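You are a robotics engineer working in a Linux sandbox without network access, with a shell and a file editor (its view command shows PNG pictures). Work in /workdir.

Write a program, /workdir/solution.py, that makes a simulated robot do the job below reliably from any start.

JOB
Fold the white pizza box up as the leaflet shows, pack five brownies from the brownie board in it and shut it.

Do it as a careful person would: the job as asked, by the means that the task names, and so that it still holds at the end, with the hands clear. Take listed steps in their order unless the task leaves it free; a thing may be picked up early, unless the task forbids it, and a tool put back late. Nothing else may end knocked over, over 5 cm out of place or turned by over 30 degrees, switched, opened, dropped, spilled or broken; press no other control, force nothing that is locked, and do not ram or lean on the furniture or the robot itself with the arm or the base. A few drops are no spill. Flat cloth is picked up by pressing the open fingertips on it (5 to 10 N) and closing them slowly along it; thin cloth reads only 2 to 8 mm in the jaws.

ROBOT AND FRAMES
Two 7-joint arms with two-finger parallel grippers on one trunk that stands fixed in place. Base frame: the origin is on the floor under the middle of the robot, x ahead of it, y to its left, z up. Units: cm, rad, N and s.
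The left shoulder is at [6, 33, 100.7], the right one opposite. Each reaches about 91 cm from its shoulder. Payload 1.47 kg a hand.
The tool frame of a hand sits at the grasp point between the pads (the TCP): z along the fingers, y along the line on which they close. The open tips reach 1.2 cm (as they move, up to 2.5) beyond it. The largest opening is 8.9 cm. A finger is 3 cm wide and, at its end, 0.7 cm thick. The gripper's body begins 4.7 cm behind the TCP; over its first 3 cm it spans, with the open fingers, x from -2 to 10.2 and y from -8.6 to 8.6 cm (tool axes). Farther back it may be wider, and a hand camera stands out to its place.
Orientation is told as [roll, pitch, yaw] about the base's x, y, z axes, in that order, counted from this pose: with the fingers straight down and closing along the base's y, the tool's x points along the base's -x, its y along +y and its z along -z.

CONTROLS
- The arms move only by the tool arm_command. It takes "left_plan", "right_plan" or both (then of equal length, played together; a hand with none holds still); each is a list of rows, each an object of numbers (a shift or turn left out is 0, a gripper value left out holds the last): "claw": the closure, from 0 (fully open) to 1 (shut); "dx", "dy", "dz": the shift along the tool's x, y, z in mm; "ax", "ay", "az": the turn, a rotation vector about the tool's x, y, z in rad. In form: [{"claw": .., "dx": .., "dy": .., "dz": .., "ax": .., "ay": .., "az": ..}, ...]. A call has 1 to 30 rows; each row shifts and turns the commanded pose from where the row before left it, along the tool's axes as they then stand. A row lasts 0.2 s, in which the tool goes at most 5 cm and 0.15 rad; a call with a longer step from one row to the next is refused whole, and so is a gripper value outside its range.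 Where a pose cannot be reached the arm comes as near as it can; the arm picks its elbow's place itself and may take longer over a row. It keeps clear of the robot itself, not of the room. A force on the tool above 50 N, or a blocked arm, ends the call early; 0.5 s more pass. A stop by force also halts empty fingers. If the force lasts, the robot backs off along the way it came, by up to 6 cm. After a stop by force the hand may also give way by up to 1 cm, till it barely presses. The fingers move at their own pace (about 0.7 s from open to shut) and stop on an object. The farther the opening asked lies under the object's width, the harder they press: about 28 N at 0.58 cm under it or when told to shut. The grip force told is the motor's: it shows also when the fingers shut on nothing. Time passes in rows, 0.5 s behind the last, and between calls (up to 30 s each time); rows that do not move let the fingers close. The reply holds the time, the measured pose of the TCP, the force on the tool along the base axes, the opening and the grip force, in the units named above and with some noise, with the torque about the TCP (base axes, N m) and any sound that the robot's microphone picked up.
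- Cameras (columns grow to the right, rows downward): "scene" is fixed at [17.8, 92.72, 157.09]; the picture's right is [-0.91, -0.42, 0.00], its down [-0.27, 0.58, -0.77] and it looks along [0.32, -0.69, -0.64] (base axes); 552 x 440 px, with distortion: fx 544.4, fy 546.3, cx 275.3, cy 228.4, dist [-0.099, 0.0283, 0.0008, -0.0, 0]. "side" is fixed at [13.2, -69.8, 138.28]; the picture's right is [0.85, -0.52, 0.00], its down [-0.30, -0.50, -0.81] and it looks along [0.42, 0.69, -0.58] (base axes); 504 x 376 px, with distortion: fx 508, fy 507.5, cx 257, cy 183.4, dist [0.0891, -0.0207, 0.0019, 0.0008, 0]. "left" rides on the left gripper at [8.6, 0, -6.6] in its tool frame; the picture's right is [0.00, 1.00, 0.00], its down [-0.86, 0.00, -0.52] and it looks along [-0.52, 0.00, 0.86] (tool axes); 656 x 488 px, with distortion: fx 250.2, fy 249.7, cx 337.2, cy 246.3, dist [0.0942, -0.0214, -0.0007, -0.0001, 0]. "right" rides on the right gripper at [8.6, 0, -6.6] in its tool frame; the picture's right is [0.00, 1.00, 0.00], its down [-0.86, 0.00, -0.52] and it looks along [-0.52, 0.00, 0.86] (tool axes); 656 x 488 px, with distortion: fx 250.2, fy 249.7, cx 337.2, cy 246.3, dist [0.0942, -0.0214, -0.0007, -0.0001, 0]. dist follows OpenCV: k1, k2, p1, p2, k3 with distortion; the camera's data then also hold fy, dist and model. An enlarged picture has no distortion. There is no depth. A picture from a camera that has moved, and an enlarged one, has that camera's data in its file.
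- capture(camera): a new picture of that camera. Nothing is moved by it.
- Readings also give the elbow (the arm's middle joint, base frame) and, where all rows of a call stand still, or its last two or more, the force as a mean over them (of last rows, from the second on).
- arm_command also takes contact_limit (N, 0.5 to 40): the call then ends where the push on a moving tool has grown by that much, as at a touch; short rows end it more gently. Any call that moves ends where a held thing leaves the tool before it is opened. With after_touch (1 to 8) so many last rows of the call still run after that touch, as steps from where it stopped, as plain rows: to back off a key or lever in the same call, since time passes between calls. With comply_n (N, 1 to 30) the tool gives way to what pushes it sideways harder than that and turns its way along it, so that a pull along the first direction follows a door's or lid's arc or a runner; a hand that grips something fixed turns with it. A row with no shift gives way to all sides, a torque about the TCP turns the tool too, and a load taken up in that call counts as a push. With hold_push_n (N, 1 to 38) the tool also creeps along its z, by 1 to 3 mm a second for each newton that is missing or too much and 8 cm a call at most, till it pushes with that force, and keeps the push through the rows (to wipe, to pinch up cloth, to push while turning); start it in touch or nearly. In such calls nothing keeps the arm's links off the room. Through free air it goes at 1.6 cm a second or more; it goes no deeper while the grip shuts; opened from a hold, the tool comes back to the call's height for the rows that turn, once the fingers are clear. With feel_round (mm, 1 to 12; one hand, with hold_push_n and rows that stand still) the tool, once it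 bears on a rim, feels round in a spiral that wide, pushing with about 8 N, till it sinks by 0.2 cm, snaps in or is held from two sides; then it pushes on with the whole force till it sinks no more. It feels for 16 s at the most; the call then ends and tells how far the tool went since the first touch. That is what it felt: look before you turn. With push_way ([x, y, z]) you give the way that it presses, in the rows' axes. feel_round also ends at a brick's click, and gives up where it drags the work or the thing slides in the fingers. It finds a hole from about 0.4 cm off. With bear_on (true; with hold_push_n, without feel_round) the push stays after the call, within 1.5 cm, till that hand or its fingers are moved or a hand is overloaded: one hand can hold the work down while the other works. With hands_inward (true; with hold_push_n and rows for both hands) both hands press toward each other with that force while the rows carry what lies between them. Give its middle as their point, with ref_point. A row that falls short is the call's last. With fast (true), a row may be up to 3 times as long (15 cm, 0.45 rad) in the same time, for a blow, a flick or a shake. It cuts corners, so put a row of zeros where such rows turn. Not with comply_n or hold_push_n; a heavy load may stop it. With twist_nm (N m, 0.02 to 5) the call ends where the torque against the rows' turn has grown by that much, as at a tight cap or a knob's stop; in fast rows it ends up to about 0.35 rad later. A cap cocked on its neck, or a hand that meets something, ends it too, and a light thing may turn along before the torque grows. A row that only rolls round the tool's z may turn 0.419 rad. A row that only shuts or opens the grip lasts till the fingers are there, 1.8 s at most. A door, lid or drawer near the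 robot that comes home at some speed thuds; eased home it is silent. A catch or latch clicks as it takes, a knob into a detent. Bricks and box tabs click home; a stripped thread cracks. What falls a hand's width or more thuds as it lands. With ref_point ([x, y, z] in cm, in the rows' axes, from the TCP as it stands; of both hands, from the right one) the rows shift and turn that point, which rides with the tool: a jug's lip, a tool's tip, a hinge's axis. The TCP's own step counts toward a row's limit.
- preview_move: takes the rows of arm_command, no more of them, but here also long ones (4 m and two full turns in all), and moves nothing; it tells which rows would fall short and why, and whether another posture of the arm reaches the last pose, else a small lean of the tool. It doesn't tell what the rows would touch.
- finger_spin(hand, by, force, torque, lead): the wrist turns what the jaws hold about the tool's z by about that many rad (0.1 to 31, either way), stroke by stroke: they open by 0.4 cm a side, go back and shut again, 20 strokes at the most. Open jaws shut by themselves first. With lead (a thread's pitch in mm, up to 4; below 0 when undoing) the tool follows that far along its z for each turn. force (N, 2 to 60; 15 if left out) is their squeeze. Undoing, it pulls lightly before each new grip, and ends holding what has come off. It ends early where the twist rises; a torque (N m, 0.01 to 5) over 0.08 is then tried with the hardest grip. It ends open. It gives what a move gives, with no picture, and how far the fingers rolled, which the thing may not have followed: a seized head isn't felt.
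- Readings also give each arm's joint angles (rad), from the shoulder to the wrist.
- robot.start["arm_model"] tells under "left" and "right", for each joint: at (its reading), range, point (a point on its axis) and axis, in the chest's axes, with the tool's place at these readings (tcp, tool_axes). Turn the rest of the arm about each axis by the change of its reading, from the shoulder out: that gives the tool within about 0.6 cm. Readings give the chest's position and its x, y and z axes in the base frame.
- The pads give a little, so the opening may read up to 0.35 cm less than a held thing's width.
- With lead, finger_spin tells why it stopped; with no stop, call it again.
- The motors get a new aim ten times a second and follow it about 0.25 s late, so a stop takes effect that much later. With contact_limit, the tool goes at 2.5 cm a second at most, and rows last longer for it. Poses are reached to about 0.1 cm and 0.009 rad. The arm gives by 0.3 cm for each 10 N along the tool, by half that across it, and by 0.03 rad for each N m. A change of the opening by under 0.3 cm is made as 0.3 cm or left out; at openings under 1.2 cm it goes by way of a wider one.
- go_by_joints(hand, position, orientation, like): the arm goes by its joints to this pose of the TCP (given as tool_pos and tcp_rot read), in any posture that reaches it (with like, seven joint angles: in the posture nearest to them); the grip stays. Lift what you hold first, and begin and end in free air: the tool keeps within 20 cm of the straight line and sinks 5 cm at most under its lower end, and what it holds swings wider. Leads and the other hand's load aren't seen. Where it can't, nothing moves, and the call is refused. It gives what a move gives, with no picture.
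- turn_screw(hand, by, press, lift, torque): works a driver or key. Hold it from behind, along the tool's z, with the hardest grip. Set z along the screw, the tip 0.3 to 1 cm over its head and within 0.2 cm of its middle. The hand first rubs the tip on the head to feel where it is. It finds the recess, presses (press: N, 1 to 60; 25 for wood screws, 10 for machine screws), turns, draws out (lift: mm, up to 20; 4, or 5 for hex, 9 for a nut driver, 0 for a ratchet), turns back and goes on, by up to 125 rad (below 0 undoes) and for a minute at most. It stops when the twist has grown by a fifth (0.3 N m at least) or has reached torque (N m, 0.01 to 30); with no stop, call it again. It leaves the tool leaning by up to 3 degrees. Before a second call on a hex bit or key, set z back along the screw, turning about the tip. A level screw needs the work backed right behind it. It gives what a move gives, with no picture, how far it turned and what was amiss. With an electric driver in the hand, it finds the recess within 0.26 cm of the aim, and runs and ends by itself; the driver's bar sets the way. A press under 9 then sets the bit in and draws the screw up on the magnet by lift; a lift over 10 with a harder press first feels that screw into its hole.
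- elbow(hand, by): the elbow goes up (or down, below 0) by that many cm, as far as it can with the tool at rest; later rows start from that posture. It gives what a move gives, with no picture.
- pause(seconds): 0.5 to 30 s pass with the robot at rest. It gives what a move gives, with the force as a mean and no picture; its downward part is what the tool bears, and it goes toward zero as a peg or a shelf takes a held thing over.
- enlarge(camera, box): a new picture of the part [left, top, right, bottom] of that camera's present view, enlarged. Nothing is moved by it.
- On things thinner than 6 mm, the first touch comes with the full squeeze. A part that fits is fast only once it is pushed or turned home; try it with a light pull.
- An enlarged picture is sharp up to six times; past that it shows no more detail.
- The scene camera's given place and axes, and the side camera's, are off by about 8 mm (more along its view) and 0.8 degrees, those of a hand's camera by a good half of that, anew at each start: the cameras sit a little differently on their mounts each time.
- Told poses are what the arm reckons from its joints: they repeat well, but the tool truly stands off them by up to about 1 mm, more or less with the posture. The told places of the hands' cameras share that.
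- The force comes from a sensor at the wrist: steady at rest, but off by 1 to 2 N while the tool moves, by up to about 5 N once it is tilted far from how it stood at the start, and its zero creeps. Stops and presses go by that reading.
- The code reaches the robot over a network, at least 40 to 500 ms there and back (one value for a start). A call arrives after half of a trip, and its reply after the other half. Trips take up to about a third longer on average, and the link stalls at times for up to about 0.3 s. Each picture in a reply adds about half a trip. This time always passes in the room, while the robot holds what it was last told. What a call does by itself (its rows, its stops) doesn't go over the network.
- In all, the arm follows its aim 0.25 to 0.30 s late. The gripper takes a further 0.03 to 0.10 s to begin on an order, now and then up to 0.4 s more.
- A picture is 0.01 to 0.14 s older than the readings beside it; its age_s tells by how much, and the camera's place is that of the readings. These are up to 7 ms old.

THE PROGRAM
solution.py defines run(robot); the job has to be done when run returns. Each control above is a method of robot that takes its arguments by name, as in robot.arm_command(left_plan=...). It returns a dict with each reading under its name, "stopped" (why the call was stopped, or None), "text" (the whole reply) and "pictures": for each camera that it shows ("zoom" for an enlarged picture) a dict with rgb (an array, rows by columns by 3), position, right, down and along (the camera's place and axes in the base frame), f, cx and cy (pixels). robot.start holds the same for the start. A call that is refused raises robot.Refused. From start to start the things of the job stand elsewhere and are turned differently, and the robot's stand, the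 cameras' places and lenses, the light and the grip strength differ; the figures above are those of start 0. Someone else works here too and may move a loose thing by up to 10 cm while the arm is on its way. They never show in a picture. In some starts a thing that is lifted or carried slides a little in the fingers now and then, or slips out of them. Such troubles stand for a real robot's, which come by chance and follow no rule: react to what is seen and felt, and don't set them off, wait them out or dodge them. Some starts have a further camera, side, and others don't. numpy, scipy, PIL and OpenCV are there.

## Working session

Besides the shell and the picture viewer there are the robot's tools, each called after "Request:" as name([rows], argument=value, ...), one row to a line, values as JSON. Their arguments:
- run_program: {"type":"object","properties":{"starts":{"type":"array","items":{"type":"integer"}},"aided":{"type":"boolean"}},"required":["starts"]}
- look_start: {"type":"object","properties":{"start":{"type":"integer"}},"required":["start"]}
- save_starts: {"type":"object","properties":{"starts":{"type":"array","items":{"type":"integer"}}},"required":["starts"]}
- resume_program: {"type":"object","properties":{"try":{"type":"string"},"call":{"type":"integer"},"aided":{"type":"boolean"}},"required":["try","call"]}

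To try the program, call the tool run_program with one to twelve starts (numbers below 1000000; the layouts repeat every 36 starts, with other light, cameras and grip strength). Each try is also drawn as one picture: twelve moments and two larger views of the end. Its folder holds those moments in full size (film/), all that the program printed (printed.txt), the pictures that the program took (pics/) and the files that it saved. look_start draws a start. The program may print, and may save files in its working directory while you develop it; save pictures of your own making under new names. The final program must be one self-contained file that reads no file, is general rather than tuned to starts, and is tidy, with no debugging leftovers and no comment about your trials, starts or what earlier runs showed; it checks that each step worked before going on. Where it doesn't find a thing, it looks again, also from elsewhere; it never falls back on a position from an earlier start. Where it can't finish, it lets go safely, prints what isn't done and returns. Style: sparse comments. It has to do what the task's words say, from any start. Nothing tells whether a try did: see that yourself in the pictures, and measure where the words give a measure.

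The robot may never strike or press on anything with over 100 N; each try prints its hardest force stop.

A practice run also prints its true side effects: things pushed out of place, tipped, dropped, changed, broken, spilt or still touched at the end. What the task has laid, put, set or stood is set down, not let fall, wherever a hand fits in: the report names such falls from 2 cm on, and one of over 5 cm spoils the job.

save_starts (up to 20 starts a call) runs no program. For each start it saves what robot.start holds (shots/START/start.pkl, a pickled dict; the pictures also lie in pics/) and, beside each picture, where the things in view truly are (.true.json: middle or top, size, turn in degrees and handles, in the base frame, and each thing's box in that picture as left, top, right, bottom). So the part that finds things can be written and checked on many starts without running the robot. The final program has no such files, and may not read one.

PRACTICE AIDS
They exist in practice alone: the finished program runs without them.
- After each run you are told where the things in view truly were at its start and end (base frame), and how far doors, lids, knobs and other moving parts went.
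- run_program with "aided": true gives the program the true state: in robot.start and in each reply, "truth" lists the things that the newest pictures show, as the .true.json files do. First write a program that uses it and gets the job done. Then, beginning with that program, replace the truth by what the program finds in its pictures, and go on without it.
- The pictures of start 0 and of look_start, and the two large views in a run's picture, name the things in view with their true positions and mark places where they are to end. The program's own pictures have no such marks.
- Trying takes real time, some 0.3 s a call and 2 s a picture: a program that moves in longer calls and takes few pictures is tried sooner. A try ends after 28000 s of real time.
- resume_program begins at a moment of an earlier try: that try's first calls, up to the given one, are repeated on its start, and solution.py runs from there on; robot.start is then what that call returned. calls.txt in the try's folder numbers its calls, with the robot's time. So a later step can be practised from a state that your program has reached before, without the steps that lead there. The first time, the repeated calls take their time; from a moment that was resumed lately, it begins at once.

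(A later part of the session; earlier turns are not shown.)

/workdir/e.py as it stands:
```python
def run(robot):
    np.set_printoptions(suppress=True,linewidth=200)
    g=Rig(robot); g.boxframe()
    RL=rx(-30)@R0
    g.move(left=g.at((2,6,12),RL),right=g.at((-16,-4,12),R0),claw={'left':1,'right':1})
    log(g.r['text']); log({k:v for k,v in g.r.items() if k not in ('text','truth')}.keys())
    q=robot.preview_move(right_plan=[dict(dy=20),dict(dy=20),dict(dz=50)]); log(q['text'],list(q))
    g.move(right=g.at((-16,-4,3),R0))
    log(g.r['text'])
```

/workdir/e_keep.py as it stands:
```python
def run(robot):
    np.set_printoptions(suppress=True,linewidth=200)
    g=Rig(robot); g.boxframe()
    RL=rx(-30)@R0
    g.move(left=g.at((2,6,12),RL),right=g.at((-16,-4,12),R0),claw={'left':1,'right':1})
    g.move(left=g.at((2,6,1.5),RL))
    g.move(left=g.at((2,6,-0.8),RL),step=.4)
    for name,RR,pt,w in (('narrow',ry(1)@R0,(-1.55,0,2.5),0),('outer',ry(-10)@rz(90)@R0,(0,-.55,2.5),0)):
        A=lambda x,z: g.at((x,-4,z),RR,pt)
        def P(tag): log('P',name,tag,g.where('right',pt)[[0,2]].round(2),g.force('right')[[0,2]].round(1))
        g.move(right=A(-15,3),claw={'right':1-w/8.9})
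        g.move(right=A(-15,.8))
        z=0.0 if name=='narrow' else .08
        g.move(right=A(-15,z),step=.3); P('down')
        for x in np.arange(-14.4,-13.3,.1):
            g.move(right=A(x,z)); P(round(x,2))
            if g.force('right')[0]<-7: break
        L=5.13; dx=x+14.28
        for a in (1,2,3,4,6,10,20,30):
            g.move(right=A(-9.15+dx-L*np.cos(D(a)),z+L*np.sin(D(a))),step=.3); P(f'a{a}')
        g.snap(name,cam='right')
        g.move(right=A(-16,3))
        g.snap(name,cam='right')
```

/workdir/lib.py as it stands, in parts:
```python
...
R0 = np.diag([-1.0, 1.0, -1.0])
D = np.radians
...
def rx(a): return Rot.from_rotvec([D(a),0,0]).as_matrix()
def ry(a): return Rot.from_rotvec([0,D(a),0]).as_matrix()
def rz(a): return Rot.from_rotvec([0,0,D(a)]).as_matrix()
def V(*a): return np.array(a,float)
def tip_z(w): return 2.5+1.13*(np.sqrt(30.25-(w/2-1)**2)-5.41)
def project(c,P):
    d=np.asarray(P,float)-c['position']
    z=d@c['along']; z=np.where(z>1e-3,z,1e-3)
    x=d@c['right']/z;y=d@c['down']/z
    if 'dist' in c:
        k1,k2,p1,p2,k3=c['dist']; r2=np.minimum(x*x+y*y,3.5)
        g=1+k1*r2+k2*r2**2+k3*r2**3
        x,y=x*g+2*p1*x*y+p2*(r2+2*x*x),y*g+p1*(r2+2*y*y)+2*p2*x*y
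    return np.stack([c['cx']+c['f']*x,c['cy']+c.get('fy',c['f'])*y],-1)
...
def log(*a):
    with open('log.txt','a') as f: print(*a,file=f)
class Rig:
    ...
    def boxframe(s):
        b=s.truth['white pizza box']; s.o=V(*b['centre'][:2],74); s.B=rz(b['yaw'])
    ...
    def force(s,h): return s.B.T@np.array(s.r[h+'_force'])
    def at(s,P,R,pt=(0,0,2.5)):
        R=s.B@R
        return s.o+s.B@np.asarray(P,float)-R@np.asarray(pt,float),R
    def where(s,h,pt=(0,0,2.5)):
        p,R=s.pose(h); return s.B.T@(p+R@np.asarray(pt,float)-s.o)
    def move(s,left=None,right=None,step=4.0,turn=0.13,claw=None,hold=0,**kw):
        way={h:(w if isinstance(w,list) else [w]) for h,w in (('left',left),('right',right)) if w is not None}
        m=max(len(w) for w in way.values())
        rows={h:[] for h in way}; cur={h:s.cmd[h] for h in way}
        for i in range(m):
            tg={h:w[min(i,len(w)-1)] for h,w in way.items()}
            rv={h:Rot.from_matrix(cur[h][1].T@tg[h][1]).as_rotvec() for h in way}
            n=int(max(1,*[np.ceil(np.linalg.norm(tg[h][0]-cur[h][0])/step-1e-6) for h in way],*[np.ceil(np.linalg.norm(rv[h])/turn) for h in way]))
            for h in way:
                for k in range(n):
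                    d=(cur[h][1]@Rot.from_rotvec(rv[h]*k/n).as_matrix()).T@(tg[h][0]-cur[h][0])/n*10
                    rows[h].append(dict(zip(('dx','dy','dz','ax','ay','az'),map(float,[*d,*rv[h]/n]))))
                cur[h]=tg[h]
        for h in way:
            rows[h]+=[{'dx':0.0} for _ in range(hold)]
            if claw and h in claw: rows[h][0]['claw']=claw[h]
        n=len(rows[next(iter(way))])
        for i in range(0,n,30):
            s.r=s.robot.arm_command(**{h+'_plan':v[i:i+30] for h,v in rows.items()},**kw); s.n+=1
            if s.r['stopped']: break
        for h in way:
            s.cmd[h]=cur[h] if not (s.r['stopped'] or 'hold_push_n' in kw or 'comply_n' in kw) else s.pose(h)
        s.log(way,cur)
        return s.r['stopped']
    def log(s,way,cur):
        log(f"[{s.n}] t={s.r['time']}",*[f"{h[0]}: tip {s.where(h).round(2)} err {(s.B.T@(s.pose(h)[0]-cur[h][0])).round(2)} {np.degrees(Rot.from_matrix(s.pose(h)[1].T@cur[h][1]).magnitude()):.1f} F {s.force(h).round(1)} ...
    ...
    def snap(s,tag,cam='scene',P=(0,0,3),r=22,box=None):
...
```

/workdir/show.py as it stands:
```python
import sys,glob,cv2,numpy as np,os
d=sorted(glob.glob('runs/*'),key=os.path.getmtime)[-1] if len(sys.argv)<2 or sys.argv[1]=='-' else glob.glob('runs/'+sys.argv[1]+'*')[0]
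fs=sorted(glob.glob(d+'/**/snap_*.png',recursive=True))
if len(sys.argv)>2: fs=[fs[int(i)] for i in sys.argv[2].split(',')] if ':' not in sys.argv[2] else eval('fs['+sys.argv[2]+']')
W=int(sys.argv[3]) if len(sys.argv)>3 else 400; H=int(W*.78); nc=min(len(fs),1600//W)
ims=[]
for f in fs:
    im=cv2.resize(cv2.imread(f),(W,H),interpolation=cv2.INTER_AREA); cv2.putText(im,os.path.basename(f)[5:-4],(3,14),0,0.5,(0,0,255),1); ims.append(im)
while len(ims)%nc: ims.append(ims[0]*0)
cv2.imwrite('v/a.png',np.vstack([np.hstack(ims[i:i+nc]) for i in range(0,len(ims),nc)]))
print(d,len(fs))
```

```bash
cd /workdir; ./L | grep -vE '^(left_|right_)(force|moment|width|grip|tcp)|chest'
```

```text
[1] t=5.1 l: tip [ 1.34  5.64 12.59] err [-0.67 -0.44  0.63] 2.0 F [ 1.4  0.  -1.1] w 0.0 r: tip [-14.78  -9.21  13.47] err [ 1.22 -5.2   1.47] 0.3 F [-0.1  0.   0.1] w 0.0  right hand out of reach, approached as far as the arm can: row 13 (row 13: joint 7 at its end (1 is at the shoulder); short by 1.9 cm and 0.0 rad)
time: 5.1
left_tool_pos: [53.43, 16.81, 88.8]
left_joint angles: [1.974, -1.002, -1.625, 2.136, -0.703, 0.887, -2.463]
left_elbow: [20.6, 53.8, 116.2]
right_tool_pos: [37.32, 0.8, 89.97]
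right_joint angles: [-1.241, -1.841, 1.033, 2.053, 1.576, 2.168, 3.061]
right_elbow: [0.89, -4.11, 95.51]
right hand out of reach, approached as far as the arm can: row 13 (row 13: joint 7 at its end (1 is at the shoulder); short by 1.9 cm and 0.0 rad)
left joints allow a turn about the tool's z of: [0.698, -6.283]
right joints allow a turn about the tool's z of: [0.0, -6.109]
right hand would fall short: row 1, 2, 3 (row 1: joint 7 at its end (1 is at the shoulder); short by 2.0 cm and 0.0 rad; another posture of the arm reaches the last pose) ['stopped', 'text', 'right hand would fall short', 'truth', 'pictures']
[2] t=6.1 r: tip [-14.76  -9.22  13.52] err [ 1.24 -5.22 10.52] 0.3 F [-0.1  0.   0. ] w 0.0  right hand out of reach, approached as far as the arm can: row 1 (row 1: the arm would meet the robot's body; short by 3.0 cm and 0.0 rad)
time: 6.1
left_tool_pos: [53.42, 16.78, 88.82]
left_joint angles: [1.974, -1.002, -1.625, 2.138, -0.703, 0.887, -2.461]
left_elbow: [20.6, 53.8, 116.31]
right_tool_pos: [37.34, 0.78, 90.02]
right_joint angles: [-1.243, -1.838, 1.033, 2.054, 1.576, 2.168, 3.06]
right_elbow: [0.9, -4.1, 95.59]
right hand out of reach, approached as far as the arm can: row 1 (row 1: the arm would meet the robot's body; short by 3.0 cm and 0.0 rad)
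right joints allow a turn about the tool's z of: [0.0, -6.109]
```

```bash
cd /workdir
cp e_keep.py e.py; python3 - <<'E'
s=open('e.py').read()
s=s.replace("RL=rx(-30)@R0","RL=rx(-20)@rz(-90)@R0").replace("g.move(left=g.at((2,6,12),RL),right=g.at((-16,-4,12),R0),claw={'left':1,'right':1})","g.move(left=g.at((2,6,12),RL),right=g.at((-12,-25,15),rz(90)@R0),claw={'left':1,'right':1});g.move(right=g.at((-16,-6,12),rz(180)@R0))")
s=s.replace("('narrow',ry(1)@R0,(-1.55,0,2.5),0)","('narrow',ry(1)@rz(180)@R0,(1.55,0,2.5),0)").replace("(x,-4,z)","(x,-6,z)")
open('e.py','w').write(s)
E
cat lib.py e.py > solution.py
```

```text
(no output)
```

Request:
run_program(starts=[24], aided=true)

```text
start 24: the program ran to its end; ended at 57 s after 54 calls; force stops 0; side effects: none; picture: runs/012_start24/film.png
truly, at the start (base frame, cm): white pizza box middle [52.1, 10.0, 74.1], turned 0.0 degrees; brownie middle [64.8, -31.1, 75.9], turned 97.0 degrees; white pizza box inside top [52.1, 10.1, 74.3], turned 0.0 degrees; brownie middle [63.6, -23.8, 75.9], turned 105.0 degrees; brownie middle [56.5, -32.5, 75.9], turned 96.0 degrees; brownie middle [47.5, -30.3, 75.9], turned 100.0 degrees; brownie middle [55.2, -25.2, 75.9], turned 102.0 degrees; white pizza box left side middle [40.4, 9.9, 74.1], turned to 0.0 degrees (shut 90.0, open 0.0); white pizza box left back ear middle [40.4, 22.1, 74.1], turned to 0.0 degrees (shut 90.0, open 0.0); white pizza box left front ear middle [40.5, -2.3, 74.1], turned to -0.0 degrees (shut 90.0, open 0.0); white pizza box back wall middle [52.1, 22.2, 74.1], turned to -0.0 degrees (shut 90.0, open 0.0); white pizza box front wall middle [52.2, -2.3, 74.1], turned to -0.0 degrees (shut 90.0, open 0.0); white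 pizza box wall top middle [52.2, -5.1, 74.1], turned to -0.0 degrees (shut 90.0, open 0.0); white pizza box right side middle [63.8, 10.0, 74.1], turned to 0.0 degrees (shut 90.0, open 0.0); white pizza box inner wall middle [52.2, -8.0, 74.1], turned to 0.0 degrees (shut 90.0, open 0.0); white pizza box right back ear middle [63.8, 22.2, 74.1], turned to 0.0 degrees (shut 90.0, open 0.0)
truly, at the end (base frame, cm): white pizza box middle [52.1, 10.0, 74.1], turned 0.0 degrees; brownie middle [64.8, -31.1, 75.9], turned 97.0 degrees; white pizza box inside top [52.1, 10.1, 74.3], turned 0.0 degrees; brownie middle [63.6, -23.8, 75.9], turned 105.0 degrees; brownie middle [56.5, -32.5, 75.9], turned 96.0 degrees; brownie middle [47.5, -30.3, 75.9], turned 100.0 degrees; brownie middle [55.2, -25.2, 75.9], turned 102.0 degrees; white pizza box left front ear middle [40.5, -2.3, 74.1], turned to -0.0 degrees (shut 90.0, open 0.0); white pizza box front wall middle [52.2, -2.3, 74.1], turned to -0.0 degrees (shut 90.0, open 0.0); white pizza box wall top middle [52.2, -5.1, 74.1], turned to -0.0 degrees (shut 90.0, open 0.0); white pizza box inner wall middle [52.2, -8.0, 74.1], turned to 0.0 degrees (shut 90.0, open 0.0); white pizza box left side middle [40.4, 9.9, 74.1], turned to 0.0 degrees (shut 90.0, open 0.0); white pizza box back wall middle [52.1, 22.2, 74.1], turned to -0.0 degrees (shut 90.0, open 0.0); white pizza box left back ear middle [40.4, 22.1, 74.1], turned to 0.0 degrees (shut 90.0, open 0.0); white pizza box right side middle [63.8, 10.0, 74.1], turned to 0.0 degrees (shut 90.0, open 0.0); white pizza box right back ear middle [63.8, 22.2, 74.1], turned to 0.0 degrees (shut 90.0, open 0.0)
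truly, parts that move: white pizza box left side turns from 90 (shut) to 0 (open) degrees: 0 at the start, 0 to 0 on the way, 0 at the end; white pizza box left back ear turns from 90 (shut) to 0 (open) degrees: 0 at the start, 0 to 0 on the way, 0 at the end; white pizza box left front ear turns from 90 (shut) to 0 (open) degrees: -0 at the start, -0 to -0 on the way, -0 at the end; white pizza box back wall turns from 90 (shut) to 0 (open) degrees: -0 at the start, -0 to -0 on the way, -0 at the end; white pizza box front wall turns from 90 (shut) to 0 (open) degrees: -0 at the start, -0 to -0 on the way, -0 at the end; white pizza box wall top turns from 90 (shut) to 0 (open) degrees: -0 at the start, -0 to -0 on the way, -0 at the end; white pizza box right side turns from 90 (shut) to 0 (open) degrees: 0 at the start, 0 to 0 on the way, 0 at the end; white pizza box inner wall turns from 90 (shut) to 0 (open) degrees: 0 at the start, 0 to 0 on the way, 0 at the end
```

```bash
cd /workdir; ./L | grep -E '^P|SNAP|reach' | paste - - -
```

```text
[1] t=4.7 l: tip [-0.46  4.37 14.64] err [-2.6  -1.86  2.7 ] 27.0 F [ 0.6  0.3 -0.6] w 0.0 r: tip [-10.3  -31.42  17.56] err [ 1.7  -6.42  2.56] 20.8 F [-0.2 -0.1  0.1] w 0.0  left hand out of reach, approached as far as the arm can: row 10 (row 10: joint 7 at its end (1 is at the shoulder); short by 0.9 cm and 0.105 rad)	[3] t=9.0 l: tip [-0.58  4.44 13.96] err [-2.72 -1.79 12.53] 27.0 F [ 1.   0.  -0.4] w 0.0  left hand out of reach, approached as far as the arm can: row 1 (row 1: joint 7 at its end (1 is at the shoulder); short by 2.7 cm and 0.0 rad)	P narrow down [-6.3   2.58] [0. 0.]
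P narrow -14.4 [-5.82  2.57] [ 0.  -0.1]	P narrow -14.3 [-5.73  2.57] [0. 0.]	P narrow -14.2 [-5.64  2.55] [-0.2 -0.1]
P narrow -14.1 [-5.56  2.56] [-0.2 -0.1]	P narrow -14.0 [-5.47  2.55] [ 0.  -0.1]	P narrow -13.9 [-5.37  2.53] [-0.1 -0.1]
P narrow -13.8 [-5.28  2.55] [ 0.1 -0.3]	P narrow -13.7 [-5.14  2.55] [ 0.  -0.2]	P narrow -13.6 [-5.05  2.52] [ 0.  -0.3]
P narrow -13.5 [-4.95  2.51] [ 0.  -0.2]	P narrow -13.4 [-4.89  2.53] [ 0.  -0.2]	P narrow a1 [-4.86  2.62] [-0.2  0. ]
P narrow a2 [-4.86  2.74] [ 0.1 -0.2]	P narrow a3 [-4.87  2.84] [ 0.  -0.3]	P narrow a4 [-4.86  2.83] [ 0.  -0.2]
P narrow a6 [-4.89  3.04] [ 0.  -0.2]	P narrow a10 [-4.81  3.45] [0.2 0. ]	P narrow a20 [-4.58  4.3 ] [ 0.1 -0.1]
P narrow a30 [-4.21  5.17] [ 0.2 -0.1]	[27] SNAP narrow {} [([52.1, 10.0, 74.1], 0.0, 0)]	[29] SNAP narrow {} [([52.1, 10.0, 74.1], 0.0, 0)]
P outer down [-6.29  2.65] [0.2 0.1]	P outer -14.4 [-5.86  2.63] [0.  0.2]	P outer -14.3 [-5.76  2.63] [0.1 0.1]
P outer -14.2 [-5.66  2.63] [0.  0.2]	P outer -14.1 [-5.54  2.62] [-0.2  0.2]	P outer -14.0 [-5.43  2.6 ] [-0.3  0.2]
P outer -13.9 [-5.34  2.61] [-0.1  0.1]	P outer -13.8 [-5.24  2.61] [-0.1  0.1]	P outer -13.7 [-5.14  2.59] [0.1 0.2]
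P outer -13.6 [-5.08  2.6 ] [-0.1  0.3]	P outer -13.5 [-4.96  2.6 ] [-0.1  0.1]	P outer -13.4 [-4.87  2.57] [0. 0.]
P outer a1 [-4.88  2.69] [-0.1  0.1]	P outer a2 [-4.87  2.8 ] [0.1 0. ]	P outer a3 [-4.88  2.9 ] [0.1 0.1]
P outer a4 [-4.88  2.89] [0.  0.1]	P outer a6 [-4.87  3.1 ] [0.1 0. ]	P outer a10 [-4.77  3.5 ] [0.  0.1]
P outer a20 [-4.59  4.36] [ 0.1 -0.1]	P outer a30 [-4.18  5.18] [0.2 0.4]	[52] SNAP outer {} [([52.1, 10.0, 74.1], 0.0, 0)]
[54] SNAP outer {} [([52.1, 10.0, 74.1], 0.0, 0)]		
```

```bash
cd /workdir
python3 - <<'E'
s=open('lib.py').read()
a=s.index("    def move(s,"); b=s.index("        for h in way:\n            rows[h]+=")
s=s[:a]+'''    def move(s,left=None,right=None,step=4.0,turn=0.14,claw=None,hold=0,**kw):
        way={h:(w if isinstance(w,list) else [w]) for h,w in (('left',left),('right',right)) if w is not None}
        m=max(len(w) for w in way.values())
        rows={h:[] for h in way}; cur={h:s.cmd[h] for h in way}
        for i in range(m):
            tg={h:w[min(i,len(w)-1)] for h,w in way.items()}
            ab={h:(split(cur[h][1]),split(tg[h][1])) for h in way}
            n=int(max(1,*[np.ceil(np.linalg.norm(tg[h][0]-cur[h][0])/step-1e-6) for h in way],*[np.ceil(1.03*np.linalg.norm(b-a)/turn) for a,b in ab.values()]))
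            for h in way:
                a,b=ab[h]; Rs=[join(a+(b-a)*k/n) for k in range(n+1)]
                for k in range(n):
                    d=Rs[k].T@(tg[h][0]-cur[h][0])/n*10
                    rows[h].append(dict(zip(('dx','dy','dz','ax','ay','az'),map(float,[*d,*Rot.from_matrix(Rs[k].T@Rs[k+1]).as_rotvec()]))))
                cur[h]=tg[h]
'''+s[b:]
s=s.replace("def project(",'''def split(R):
    z=R[:,2]; ax=np.cross([0,0,-1.],z); n=np.linalg.norm(ax)
    t=ax/n*np.arctan2(n,-z[2]) if n>1e-9 else np.zeros(3)
    F=Rot.from_rotvec(-t).as_matrix()@R@R0.T
    return V(t[0],t[1],(np.arctan2(F[1,0],F[0,0])+D(30))%(2*np.pi)-D(30))
def join(v): return Rot.from_rotvec([v[0],v[1],0]).as_matrix()@Rot.from_rotvec([0,0,v[2]]).as_matrix()@R0
def project(''')
s=s.replace("        s.log(way,cur)\n","        s.log(way,cur)\n        if 'out of reach' in s.r['text']: raise RuntimeError('reach')\n")
open('lib.py','w').write(s)
s=open('e.py').read()
s=s.replace("RL=rx(-20)@rz(-90)@R0","RL=rx(-20)@rz(180)@R0")
open('e.py','w').write(s)
E
cat lib.py e.py > solution.py
```

```text
(no output)
```

Request:
run_program(starts=[24], aided=true)

```text
start 24: the program ran to its end; ended at 60 s after 54 calls; force stops 0; side effects: sale box is still touched; picture: runs/013_start24/film.png
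truly, at the start (base frame, cm): white pizza box middle [52.1, 10.0, 74.1], turned 0.0 degrees; brownie middle [64.8, -31.1, 75.9], turned 97.0 degrees; white pizza box inside top [52.1, 10.1, 74.3], turned 0.0 degrees; brownie middle [63.6, -23.8, 75.9], turned 105.0 degrees; brownie middle [56.5, -32.5, 75.9], turned 96.0 degrees; brownie middle [47.5, -30.3, 75.9], turned 100.0 degrees; brownie middle [55.2, -25.2, 75.9], turned 102.0 degrees; white pizza box left side middle [40.4, 9.9, 74.1], turned to 0.0 degrees (shut 90.0, open 0.0); white pizza box left back ear middle [40.4, 22.1, 74.1], turned to 0.0 degrees (shut 90.0, open 0.0); white pizza box left front ear middle [40.5, -2.3, 74.1], turned to -0.0 degrees (shut 90.0, open 0.0); white pizza box back wall middle [52.1, 22.2, 74.1], turned to -0.0 degrees (shut 90.0, open 0.0); white pizza box front wall middle [52.2, -2.3, 74.1], turned to -0.0 degrees (shut 90.0, open 0.0); white pizza box wall top middle [52.2, -5.1, 74.1], turned to -0.0 degrees (shut 90.0, open 0.0); white pizza box right side middle [63.8, 10.0, 74.1], turned to 0.0 degrees (shut 90.0, open 0.0); white pizza box inner wall middle [52.2, -8.0, 74.1], turned to 0.0 degrees (shut 90.0, open 0.0); white pizza box right back ear middle [63.8, 22.2, 74.1], turned to 0.0 degrees (shut 90.0, open 0.0)
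truly, at the end (base frame, cm): white pizza box middle [52.7, 9.9, 74.1], turned 0.0 degrees; brownie middle [64.8, -31.1, 75.9], turned 97.0 degrees; white pizza box inside top [52.6, 10.1, 74.3], turned 0.0 degrees; brownie middle [63.6, -23.8, 75.9], turned 105.0 degrees; brownie middle [56.5, -32.5, 75.9], turned 96.0 degrees; brownie middle [47.5, -30.3, 75.9], turned 100.0 degrees; brownie middle [55.2, -25.2, 75.9], turned 102.0 degrees; white pizza box back wall middle [52.6, 22.2, 74.1], turned to 0.0 degrees (shut 90.0, open 0.0); white pizza box left side middle [40.9, 9.9, 74.1], turned to 0.0 degrees (shut 90.0, open 0.0); white pizza box left front ear middle [41.0, -2.4, 74.2], turned to 0.0 degrees (shut 90.0, open 0.0); white pizza box right back ear middle [64.3, 22.2, 74.2], turned to 0.0 degrees (shut 90.0, open 0.0); white pizza box right side middle [64.4, 10.0, 74.2], turned to 0.0 degrees (shut 90.0, open 0.0); white pizza box left back ear middle [40.9, 22.0, 74.2], turned to 0.0 degrees (shut 90.0, open 0.0); white pizza box lid middle [52.5, 33.9, 74.1], turned to -0.0 degrees (shut 90.0, open 0.0); white pizza box front wall middle [52.7, -2.3, 74.1], turned to -0.0 degrees (shut 90.0, open 0.0); white pizza box right lid wing middle [63.2, 34.3, 74.2], turned to 0.0 degrees (shut 90.0, open 0.0)
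truly, parts that move: white pizza box left side turns from 90 (shut) to 0 (open) degrees: 0 at the start, 0 to 2.5 on the way, 0 at the end; white pizza box left back ear turns from 90 (shut) to 0 (open) degrees: 0 at the start, 0 to 0 on the way, 0 at the end; white pizza box left front ear turns from 90 (shut) to 0 (open) degrees: -0 at the start, -0 to -0 on the way, 0 at the end; white pizza box back wall turns from 90 (shut) to 0 (open) degrees: -0 at the start, -0 to -0 on the way, 0 at the end; white pizza box front wall turns from 90 (shut) to 0 (open) degrees: -0 at the start, -0 to -0 on the way, -0 at the end; white pizza box wall top turns from 90 (shut) to 0 (open) degrees: -0 at the start, -0 to -0 on the way, 0 at the end; white pizza box right side turns from 90 (shut) to 0 (open) degrees: 0 at the start, 0 to 0 on the way, 0 at the end; white pizza box inner wall turns from 90 (shut) to 0 (open) degrees: 0 at the start, 0 to 0 on the way, 0 at the end
```

```bash
cd /workdir; ./L | grep -E '^P|SNAP|reach' | paste - - -
```

```text
P narrow down [-15.02   0.08] [-0.1  0. ]	P narrow -14.4 [-14.46   0.01] [ 0.  -0.2]	P narrow -14.3 [-14.35   0.05] [-0.1 -0.3]
P narrow -14.2 [-14.2    0.06] [ 0.  -0.3]	P narrow -14.1 [-14.14   0.08] [ 0.1 -0.2]	P narrow -14.0 [-14.03   0.11] [ 0.1 -0.2]
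P narrow -13.9 [-13.94   0.08] [ 0.  -0.2]	P narrow -13.8 [-13.9    0.05] [-1.6  0. ]	P narrow -13.7 [-13.83   0.04] [-3.2  0.1]
P narrow -13.6 [-13.79   0.04] [-3.5  0.3]	P narrow -13.5 [-13.76   0.03] [-4.3  0.8]	P narrow -13.4 [-13.66   0.03] [-5.1  1.1]
P narrow a1 [-13.65   0.08] [-3.7 -0.1]	P narrow a2 [-13.62   0.14] [-3.6 -0.4]	P narrow a3 [-13.61   0.27] [-3.6 -1.3]
P narrow a4 [-13.59   0.27] [-3.2 -1.1]	P narrow a6 [-13.33   0.59] [ 0.  -0.2]	P narrow a10 [-13.37   0.93] [ 0.  -0.2]
P narrow a20 [-13.16   1.83] [ 0.  -0.3]	P narrow a30 [-12.77   2.62] [ 0.  -0.2]	[27] SNAP narrow {'left side': 1.0} [([52.6, 9.9, 74.1], 0.0, 0)]
[29] SNAP narrow {'left side': 1.0} [([52.6, 9.9, 74.1], 0.0, 0)]	P outer down [-14.89   0.1 ] [0.2 0.5]	P outer -14.4 [-14.33   0.11] [-0.1  0.2]
P outer -14.3 [-14.29   0.13] [0.1 0.2]	P outer -14.2 [-14.16   0.16] [0.1 0.3]	P outer -14.1 [-14.07   0.12] [0.2 0.1]
P outer -14.0 [-14.     0.11] [ 0.  -0.1]	P outer -13.9 [-13.88   0.12] [0.2 0.5]	P outer -13.8 [-13.81   0.1 ] [0.  0.2]
P outer -13.7 [-13.69   0.13] [-0.1  0. ]	P outer -13.6 [-13.66   0.11] [-1.7  0.8]	P outer -13.5 [-13.48   0.24] [-1.9  3.3]
P outer -13.4 [-13.46   0.24] [-2.4  4.1]	P outer a1 [-13.39   0.24] [-1.6  2.6]	P outer a2 [-13.3    0.27] [-0.1  0.9]
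P outer a3 [-13.36   0.38] [ 0.  -0.1]	P outer a4 [-13.35   0.51] [ 0.  -0.1]	P outer a6 [-13.35   0.64] [0.  0.1]
P outer a10 [-13.27   0.98] [0.1 0.1]	P outer a20 [-13.02   1.87] [ 0.  -0.1]	P outer a30 [-12.7    2.66] [0.1 0. ]
[52] SNAP outer {} [([52.6, 9.9, 74.1], 0.0, 0)]	[54] SNAP outer {} [([52.7, 9.9, 74.1], 0.0, 0)]	
```

```bash
cd /workdir; cat > e.py <<'E'
def run(robot):
    np.set_printoptions(suppress=True,linewidth=200)
    g=Rig(robot); g.boxframe()
    RL=rx(-20)@rz(180)@R0
    g.move(left=g.at((2,6,12),RL),right=g.at((-16,-5,12),rz(180)@R0),claw={'left':1,'right':1})
    g.move(left=g.at((2,6,1.0),RL))
    g.move(left=g.at((1.7,6.2,-1.3),RL),step=.4)
    RR=ry(0)@rz(180)@R0; pt=(1.55,0,2.5)
    A=lambda x,z: g.at((x,-5,z),RR,pt)
    def P(tag): log('P',tag,g.where('right',pt)[[0,2]].round(2),g.force('right')[[0,2]].round(1),g.where('left')[0].round(2))
    g.move(right=A(-15,.8))
    z=-0.05
    g.move(right=A(-15,z),step=.3); P('down')
    for x in np.arange(-14.0,-12.3,.15):
        g.move(right=A(x,z)); P(round(x,2))
        if g.force('right')[0]<-11: break
    L=5.13; dx=x+14.28
    for a in (2,4,6,8,10,15,20,30,40,50):
        g.move(right=A(-9.15+dx*np.cos(D(a))-L*np.cos(D(a)),z+(L-dx*.5)*np.sin(D(a))),step=.3); P(f'a{a}')
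        if a in (10,30,50): g.snap('a',cam='right')
    g.move(right=A(-16,4),step=1)
    g.snap('rel',cam='right')
    robot.pause(seconds=10)
    g.snap('rel',cam='right')
E
cat lib.py e.py > solution.py
```

```text
(no output)
```

Request:
run_program(starts=[24], aided=true)

```text
start 24: the program ran to its end; ended at 44 s after 31 calls; force stops 0; side effects: sale box is still touched; picture: runs/014_start24/film.png
truly, at the start (base frame, cm): white pizza box middle [52.1, 10.0, 74.1], turned 0.0 degrees; brownie middle [64.8, -31.1, 75.9], turned 97.0 degrees; white pizza box inside top [52.1, 10.1, 74.3], turned 0.0 degrees; brownie middle [63.6, -23.8, 75.9], turned 105.0 degrees; brownie middle [56.5, -32.5, 75.9], turned 96.0 degrees; brownie middle [47.5, -30.3, 75.9], turned 100.0 degrees; brownie middle [55.2, -25.2, 75.9], turned 102.0 degrees; white pizza box left side middle [40.4, 9.9, 74.1], turned to 0.0 degrees (shut 90.0, open 0.0); white pizza box left back ear middle [40.4, 22.1, 74.1], turned to 0.0 degrees (shut 90.0, open 0.0); white pizza box left front ear middle [40.5, -2.3, 74.1], turned to -0.0 degrees (shut 90.0, open 0.0); white pizza box back wall middle [52.1, 22.2, 74.1], turned to -0.0 degrees (shut 90.0, open 0.0); white pizza box front wall middle [52.2, -2.3, 74.1], turned to -0.0 degrees (shut 90.0, open 0.0); white pizza box wall top middle [52.2, -5.1, 74.1], turned to -0.0 degrees (shut 90.0, open 0.0); white pizza box right side middle [63.8, 10.0, 74.1], turned to 0.0 degrees (shut 90.0, open 0.0); white pizza box inner wall middle [52.2, -8.0, 74.1], turned to 0.0 degrees (shut 90.0, open 0.0); white pizza box right back ear middle [63.8, 22.2, 74.1], turned to 0.0 degrees (shut 90.0, open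 0.0)
truly, at the end (base frame, cm): white pizza box middle [52.9, 10.1, 74.1], turned 1.0 degrees; brownie middle [64.8, -31.1, 75.9], turned 97.0 degrees; white pizza box inside top [52.9, 10.3, 74.3], turned 1.0 degrees; brownie middle [63.6, -23.8, 75.9], turned 105.0 degrees; brownie middle [56.5, -32.5, 75.9], turned 96.0 degrees; brownie middle [47.5, -30.3, 75.9], turned 100.0 degrees; brownie middle [55.2, -25.2, 75.9], turned 102.0 degrees; white pizza box back wall middle [52.6, 22.3, 74.1], turned to 0.0 degrees (shut 90.0, open 0.0); white pizza box left side middle [41.2, 9.8, 74.1], turned to 0.0 degrees (shut 90.0, open 0.0); white pizza box right back ear middle [64.3, 22.5, 74.2], turned to 0.0 degrees (shut 90.0, open 0.0); white pizza box left front ear middle [41.5, -2.4, 74.2], turned to 0.0 degrees (shut 90.0, open 0.0); white pizza box right side middle [64.6, 10.4, 74.2], turned to 0.0 degrees (shut 90.0, open 0.0); white pizza box left back ear middle [40.9, 22.0, 74.2], turned to 0.0 degrees (shut 90.0, open 0.0); white pizza box lid middle [52.3, 34.0, 74.1], turned to -0.0 degrees (shut 90.0, open 0.0); white pizza box front wall middle [53.2, -2.1, 74.2], turned to -0.0 degrees (shut 90.0, open 0.0); white pizza box right lid wing middle [63.0, 34.6, 74.1], turned to 0.0 degrees (shut 90.0, open 0.0)
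truly, parts that move: white pizza box left side turns from 90 (shut) to 0 (open) degrees: 0 at the start, 0 to 8.6 on the way, 0 at the end; white pizza box left back ear turns from 90 (shut) to 0 (open) degrees: 0 at the start, 0 to 0 on the way, 0 at the end; white pizza box left front ear turns from 90 (shut) to 0 (open) degrees: -0 at the start, -0 to -0 on the way, 0 at the end; white pizza box back wall turns from 90 (shut) to 0 (open) degrees: -0 at the start, -0 to -0 on the way, 0 at the end; white pizza box front wall turns from 90 (shut) to 0 (open) degrees: -0 at the start, -0 to -0 on the way, -0 at the end; white pizza box wall top turns from 90 (shut) to 0 (open) degrees: -0 at the start, -0 to -0 on the way, 0 at the end; white pizza box right side turns from 90 (shut) to 0 (open) degrees: 0 at the start, 0 to 0 on the way, 0 at the end; white pizza box inner wall turns from 90 (shut) to 0 (open) degrees: 0 at the start, 0 to 0 on the way, 0 at the end
```

```bash
cd /workdir; ./L | sed -n 3p; ./L | grep -E '^P|SNAP|reach' | paste - - -; python3 show.py
```

```text
[3] t=8.6 l: tip [1.95 6.08 0.25] err [ 0.24 -0.1   1.54] 0.7 F [-8.6  1.4 29.1] w 0.0 
P down [-15.02  -0.07] [0.1 0.2] 1.99	P -14.0 [-14.06  -0.05] [-2.5  1.6] 2.0	P -13.85 [-14.04  -0.06] [-4.1  1.9] 2.06
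P -13.7 [-14.03  -0.05] [-5.3  2. ] 2.07	P -13.55 [-13.91  -0.05] [-6.   2.5] 2.14	P -13.4 [-13.84  -0.06] [-8.1  3.2] 2.23
P -13.25 [-13.8   -0.06] [-8.7  3.3] 2.26	P -13.1 [-13.67  -0.06] [-9.8  4.1] 2.34	P -12.95 [-13.56  -0.05] [-10.8   4.1] 2.41
P -12.8 [-13.48  -0.06] [-11.6   4.3] 2.47	P a2 [-13.45  -0.07] [-10.4   2.1] 2.5	P a4 [-13.37  -0.05] [-9.3  0.1] 2.54
P a6 [-13.35   0.11] [-8.4 -1.3] 2.55	P a8 [-13.31   0.24] [-8.2 -1.4] 2.56	P a10 [-13.28   0.37] [-8.  -1.6] 2.58
[20] SNAP a {'left side': 5.0} [([52.9, 10.1, 74.1], 1.0, 0)]	P a15 [-13.2    0.73] [-7.4 -2.5] 2.59	P a20 [-12.5    1.39] [0.  0.1] 2.6
P a30 [-12.19   2.09] [0. 0.] 2.6	[24] SNAP a {} [([52.9, 10.1, 74.1], 1.0, 0)]	P a40 [-11.93   2.74] [ 0.1 -0.1] 2.6
P a50 [-11.51   3.24] [ 0.1 -0.1] 2.6	[27] SNAP a {} [([52.9, 10.1, 74.1], 1.0, 0)]	[29] SNAP rel {} [([52.9, 10.1, 74.1], 1.0, 0)]
[30] SNAP rel {} [([52.9, 10.1, 74.1], 1.0, 0)]		
runs/014_start24 5
```

```bash
cd /workdir
cat > e.py <<'E'
def run(robot):
    np.set_printoptions(suppress=True,linewidth=200)
    g=Rig(robot); g.boxframe()
    RL=rx(-20)@rz(180)@R0
    g.move(left=g.at((4,4,12),RL),right=g.at((-16,-25,15),rz(90)@R0),claw={'left':1,'right':1})
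    g.move(left=g.at((4,4,1.0),RL))
    g.move(left=g.at((4,4,-.3),RL),step=.4)
    g.move(left=g.at((-4,4,-.3),RL),step=1)
    g.move(left=g.at((-4,4,2),RL),step=1)
    g.snap('drag',cam='left'); g.boxframe()
    RL=rx(-30)@rz(180)@R0
    g.move(left=g.at((-2,6,1.0),RL))
    g.move(left=g.at((-2.3,6.2,-.8),RL),step=.4)
    g.snap('hold',cam='left'); g.boxframe()
    RR=ry(-30)@rz(90)@R0; pt=(0,-.55,2.5)
    A=lambda x,z: g.at((x,-5,z),RR,pt)
    def P(tag): log('P',tag,g.where('right',pt)[[0,2]].round(2),g.force('right')[[0,2]].round(1),g.where('left')[0].round(2))
    g.move(right=A(-17,6))
    g.move(right=A(-16,-.6))
    g.snap('a',cam='right')
E
cat lib.py e.py > solution.py
```

```text
(no output)
```

Request:
run_program(starts=[24], aided=true)

```text
start 24: the program ran to its end; ended at 19 s after 12 calls; force stops 0; side effects: sale box is still touched; picture: runs/015_start24/film.png
truly, at the start (base frame, cm): white pizza box middle [52.1, 10.0, 74.1], turned 0.0 degrees; brownie middle [64.8, -31.1, 75.9], turned 97.0 degrees; white pizza box inside top [52.1, 10.1, 74.3], turned 0.0 degrees; brownie middle [63.6, -23.8, 75.9], turned 105.0 degrees; brownie middle [56.5, -32.5, 75.9], turned 96.0 degrees; brownie middle [47.5, -30.3, 75.9], turned 100.0 degrees; brownie middle [55.2, -25.2, 75.9], turned 102.0 degrees; white pizza box left side middle [40.4, 9.9, 74.1], turned to 0.0 degrees (shut 90.0, open 0.0); white pizza box left back ear middle [40.4, 22.1, 74.1], turned to 0.0 degrees (shut 90.0, open 0.0); white pizza box left front ear middle [40.5, -2.3, 74.1], turned to -0.0 degrees (shut 90.0, open 0.0); white pizza box back wall middle [52.1, 22.2, 74.1], turned to -0.0 degrees (shut 90.0, open 0.0); white pizza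 box front wall middle [52.2, -2.3, 74.1], turned to -0.0 degrees (shut 90.0, open 0.0); white pizza box wall top middle [52.2, -5.1, 74.1], turned to -0.0 degrees (shut 90.0, open 0.0); white pizza box right side middle [63.8, 10.0, 74.1], turned to 0.0 degrees (shut 90.0, open 0.0); white pizza box inner wall middle [52.2, -8.0, 74.1], turned to 0.0 degrees (shut 90.0, open 0.0); white pizza box right back ear middle [63.8, 22.2, 74.1], turned to 0.0 degrees (shut 90.0, open 0.0)
truly, at the end (base frame, cm): white pizza box middle [45.5, 9.9, 74.1], turned -1.0 degrees; brownie middle [64.8, -31.1, 75.9], turned 97.0 degrees; white pizza box inside top [45.5, 10.1, 74.3], turned -1.0 degrees; brownie middle [63.6, -23.8, 75.9], turned 105.0 degrees; brownie middle [56.5, -32.5, 75.9], turned 96.0 degrees; brownie middle [47.5, -30.3, 75.9], turned 100.0 degrees; brownie middle [55.2, -25.2, 75.9], turned 102.0 degrees; white pizza box back wall middle [45.6, 22.2, 74.1], turned to 0.0 degrees (shut 90.0, open 0.0); white pizza box left side middle [33.8, 10.1, 74.2], turned to 0.0 degrees (shut 90.0, open 0.0); white pizza box left front ear middle [33.7, -2.2, 74.2], turned to 0.0 degrees (shut 90.0, open 0.0); white pizza box left back ear middle [33.9, 22.2, 74.2], turned to 0.0 degrees (shut 90.0, open 0.0); white pizza box right back ear middle [57.3, 22.0, 74.2], turned to 0.0 degrees (shut 90.0, open 0.0); white pizza box right side middle [57.2, 9.8, 74.2], turned to 0.0 degrees (shut 90.0, open 0.0); white pizza box lid middle [45.7, 33.9, 74.2], turned to -0.0 degrees (shut 90.0, open 0.0); white pizza box front wall middle [45.4, -2.3, 74.2], turned to 0.0 degrees (shut 90.0, open 0.0); white pizza box left lid wing middle [35.0, 34.3, 74.2], turned to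 0.0 degrees (shut 90.0, open 0.0)
truly, parts that move: white pizza box left side turns from 90 (shut) to 0 (open) degrees: 0 at the start, 0 to 0 on the way, 0 at the end; white pizza box left back ear turns from 90 (shut) to 0 (open) degrees: 0 at the start, 0 to 0 on the way, 0 at the end; white pizza box left front ear turns from 90 (shut) to 0 (open) degrees: -0 at the start, -0 to -0 on the way, 0 at the end; white pizza box back wall turns from 90 (shut) to 0 (open) degrees: -0 at the start, -0 to -0 on the way, 0 at the end; white pizza box front wall turns from 90 (shut) to 0 (open) degrees: -0 at the start, -0 to -0 on the way, 0 at the end; white pizza box wall top turns from 90 (shut) to 0 (open) degrees: -0 at the start, -0 to -0 on the way, -0 at the end; white pizza box right side turns from 90 (shut) to 0 (open) degrees: 0 at the start, 0 to 0 on the way, 0 at the end; white pizza box inner wall turns from 90 (shut) to 0 (open) degrees: 0 at the start, 0 to 0 on the way, -0 at the end
```

```bash
cd /workdir; ./L | tail -n +3; python3 show.py
```

```text
[3] t=8.2 l: tip [4.15 4.03 0.28] err [0.14 0.03 0.58] 0.2 F [-3.5  1.8 11. ] w 0.0 
[4] t=10.5 l: tip [-3.41  4.05  0.31] err [0.55 0.05 0.61] 0.9 F [ 3.6  0.9 10.6] w 0.0 
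[5] t=11.7 l: tip [-4.03  4.01  1.95] err [-0.03  0.   -0.05] 0.1 F [ 0.8  0.1 -0.9] w 0.0 
[6] SNAP drag {} [([45.5, 9.9, 74.1], 0.0, 0)]
[7] t=13.2 l: tip [-1.96  5.97  0.93] err [ 0.03 -0.03 -0.07] 0.3 F [ 1.1  0.  -1.1] w 0.0 
[8] t=14.9 l: tip [-2.09  6.01  0.3 ] err [ 0.2  -0.16  1.08] 0.8 F [-4.8 -1.4 23.8] w 0.0 
[9] SNAP hold {} [([45.5, 9.9, 74.1], 0.0, 0)]
[10] t=16.9 r: tip [-17.54  -4.99   5.72] err [-0.06  0.02 -0.01] 0.3 F [-0.2  0.3  0.7] w 0.0 
[11] t=18.4 r: tip [-16.56  -5.02  -0.79] err [-0.08 -0.02  0.09] 0.3 F [-0.3  0.2  0.7] w 0.0 
[12] SNAP a {} [([45.5, 9.9, 74.1], -1.0, 0)]
runs/015_start24 3
```

View /workdir/v/a.png

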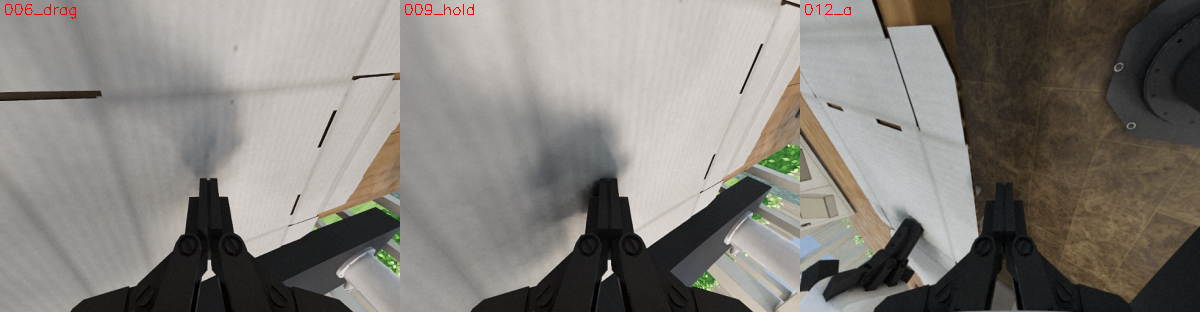

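```bash
cd /workdir; cat > e.py <<'E'
def run(robot):
    np.set_printoptions(suppress=True,linewidth=200)
    g=Rig(robot); g.o=V(45.5,9.9,74); g.B=rz(-.5)
    RR=ry(-40)@rz(180)@R0; pt=(1.55,0,2.5)
    A=lambda x,z: g.at((x,-5,z),RR,pt)
    def P(tag):
        w=g.where('right',pt); F=g.force('right')-F0
        log('P',tag,w[[0,2]].round(2),F[[0,2]].round(1))
    g.move(right=A(-17,3))
    g.move(right=A(-15.5,-1.3),hold=3); F0=g.force('right')
    r=4.2
    def C(a): return A(-9.15-r*np.cos(D(a)),.15+r*np.sin(D(a)))
    last=-20
    g.move(right=C(last),step=1)
    for grp in ((0,10,20),(30,40,50),(70,90),(110,125)):
        for a in grp:
            g.move(right=[C(b) for b in np.arange(last+5,a+1,5)],hold=3); last=a; P(a)
            g.snap(f'a{a}',cam='right')
        last=max(-15,a-50)
        g.move(right=[C(b) for b in np.arange(a-5,last-1,-5)],hold=3); P('rel')
        g.snap(f'rel',cam='right')
    robot.pause(seconds=20)
    g.snap('rel20',cam='right')
E
cat lib.py e.py > solution.py
```

```text
(no output)
```

Request:
resume_program(try="runs/015_start24", call=12, aided=true)

```text
start 24: the program ran to its end; ended at 84 s after 33 calls; force stops 0; side effects: sale box is still touched; sale box left side is still touched; picture: runs/016_start24/film.png
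truly, at the start (base frame, cm): white pizza box middle [52.1, 10.0, 74.1], turned 0.0 degrees; brownie middle [64.8, -31.1, 75.9], turned 97.0 degrees; white pizza box inside top [52.1, 10.1, 74.3], turned 0.0 degrees; brownie middle [63.6, -23.8, 75.9], turned 105.0 degrees; brownie middle [56.5, -32.5, 75.9], turned 96.0 degrees; brownie middle [47.5, -30.3, 75.9], turned 100.0 degrees; brownie middle [55.2, -25.2, 75.9], turned 102.0 degrees; white pizza box left side middle [40.4, 9.9, 74.1], turned to 0.0 degrees (shut 90.0, open 0.0); white pizza box left back ear middle [40.4, 22.1, 74.1], turned to 0.0 degrees (shut 90.0, open 0.0); white pizza box left front ear middle [40.5, -2.3, 74.1], turned to -0.0 degrees (shut 90.0, open 0.0); white pizza box back wall middle [52.1, 22.2, 74.1], turned to -0.0 degrees (shut 90.0, open 0.0); white pizza box front wall middle [52.2, -2.3, 74.1], turned to -0.0 degrees (shut 90.0, open 0.0); white pizza box wall top middle [52.2, -5.1, 74.1], turned to -0.0 degrees (shut 90.0, open 0.0); white pizza box right side middle [63.8, 10.0, 74.1], turned to 0.0 degrees (shut 90.0, open 0.0); white pizza box inner wall middle [52.2, -8.0, 74.1], turned to 0.0 degrees (shut 90.0, open 0.0); white pizza box right back ear middle [63.8, 22.2, 74.1], turned to 0.0 degrees (shut 90.0, open 0.0)
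truly, at the end (base frame, cm): white pizza box middle [45.8, 10.0, 74.1], turned 0.0 degrees; brownie middle [64.8, -31.1, 75.9], turned 97.0 degrees; white pizza box inside top [45.8, 10.2, 74.3], turned 0.0 degrees; brownie middle [63.6, -23.8, 75.9], turned 105.0 degrees; brownie middle [56.5, -32.5, 75.9], turned 96.0 degrees; brownie middle [47.5, -30.3, 75.9], turned 100.0 degrees; brownie middle [55.2, -25.2, 75.9], turned 102.0 degrees; white pizza box back wall middle [45.9, 22.2, 74.1], turned to 0.0 degrees (shut 90.0, open 0.0); white pizza box left side middle [35.9, 10.0, 76.6], turned to 72.0 degrees (shut 90.0, open 0.0); white pizza box left front ear middle [35.9, -2.2, 76.6], turned to 0.0 degrees (shut 90.0, open 0.0); white pizza box left back ear middle [35.9, 22.2, 76.6], turned to 0.0 degrees (shut 90.0, open 0.0); white pizza box right back ear middle [57.6, 22.2, 74.2], turned to 0.0 degrees (shut 90.0, open 0.0); white pizza box right side middle [57.6, 10.0, 74.2], turned to 0.0 degrees (shut 90.0, open 0.0); white pizza box front wall middle [45.8, -2.2, 74.2], turned to 0.0 degrees (shut 90.0, open 0.0); white pizza box lid middle [45.9, 33.9, 74.1], turned to -0.0 degrees (shut 90.0, open 0.0); white pizza box wall top middle [45.8, -5.1, 74.2], turned to -0.0 degrees (shut 90.0, open 0.0)
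truly, parts that move: white pizza box left side turns from 90 (shut) to 0 (open) degrees: 0 at the start, 0 to 120.4 on the way, 72 at the end; white pizza box left back ear turns from 90 (shut) to 0 (open) degrees: 0 at the start, 0 to 0 on the way, 0 at the end; white pizza box left front ear turns from 90 (shut) to 0 (open) degrees: -0 at the start, -0 to -0 on the way, 0 at the end; white pizza box back wall turns from 90 (shut) to 0 (open) degrees: -0 at the start, -0 to -0 on the way, 0 at the end; white pizza box front wall turns from 90 (shut) to 0 (open) degrees: -0 at the start, -0 to -0 on the way, 0 at the end; white pizza box wall top turns from 90 (shut) to 0 (open) degrees: -0 at the start, -0 to -0 on the way, -0 at the end; white pizza box right side turns from 90 (shut) to 0 (open) degrees: 0 at the start, 0 to 0 on the way, 0 at the end; white pizza box inner wall turns from 90 (shut) to 0 (open) degrees: 0 at the start, 0 to 0 on the way, -0 at the end
```

```bash
cd /workdir; ./L | grep -E '^P|SNAP|reach' | paste - -; python3 show.py - 2,3,9,10,12,13
```

```text
P 0 [-13.31   0.11] [-1.7 -3.4]	[5] SNAP a0 {'left side': 10.9} [([45.6, 9.9, 74.1], -1.0, 0)]
P 10 [-13.22   0.8 ] [-2.3 -4.6]	[7] SNAP a10 {'left side': 17.3} [([45.6, 9.9, 74.1], 0.0, 0)]
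P 20 [-13.07   1.53] [-1.4 -3.9]	[9] SNAP a20 {'left side': 24.7} [([45.6, 9.9, 74.1], 0.0, 0)]
P rel [-13.15  -0.95] [0.2 0. ]	[11] SNAP rel {'left side': 9.4} [([45.6, 10.0, 74.1], 0.0, 0)]
P 30 [-12.77   2.16] [-2.3 -4.3]	[13] SNAP a30 {'left side': 31.8} [([45.7, 10.0, 74.1], 0.0, 0)]
P 40 [-12.34   2.74] [-1.8 -4.5]	[15] SNAP a40 {'left side': 39.8} [([45.7, 10.0, 74.1], 0.0, 0)]
P 50 [-11.82   3.33] [-2.2 -4.4]	[17] SNAP a50 {'left side': 48.6} [([45.7, 10.0, 74.1], 0.0, 0)]
P rel [-13.32   0.17] [0.3 0.1]	[19] SNAP rel {'left side': 22.6} [([45.7, 10.0, 74.1], 0.0, 0)]
P 70 [-10.67   4.15] [-4.1 -0.8]	[21] SNAP a70 {'left side': 65.9} [([45.8, 10.0, 74.1], 0.0, 0)]
P 90 [-9.22  4.47] [-3.9  1.6]	[23] SNAP a90 {'left side': 85.3} [([45.8, 10.0, 74.1], 0.0, 0)]
P rel [-12.34   2.88] [ 0.2 -0.1]	[25] SNAP rel {'left side': 43.0} [([45.8, 10.0, 74.1], 0.0, 0)]
P 110 [-7.69  4.28] [-3.5  1.7]	[27] SNAP a110 {'left side': 105.2} [([45.8, 10.0, 74.1], 0.0, 0)]
P 125 [-6.7   3.82] [-2.7  2.9]	[29] SNAP a125 {'left side': 120.4} [([45.8, 10.0, 74.1], 0.0, 0)]
P rel [-10.18   4.24] [-0.3  0. ]	[31] SNAP rel {'left side': 72.1} [([45.8, 10.0, 74.1], 0.0, 0)]
[32] SNAP rel20 {'left side': 72.0} [([45.8, 10.0, 74.1], 0.0, 0)]	
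runs/016_start24 6
```

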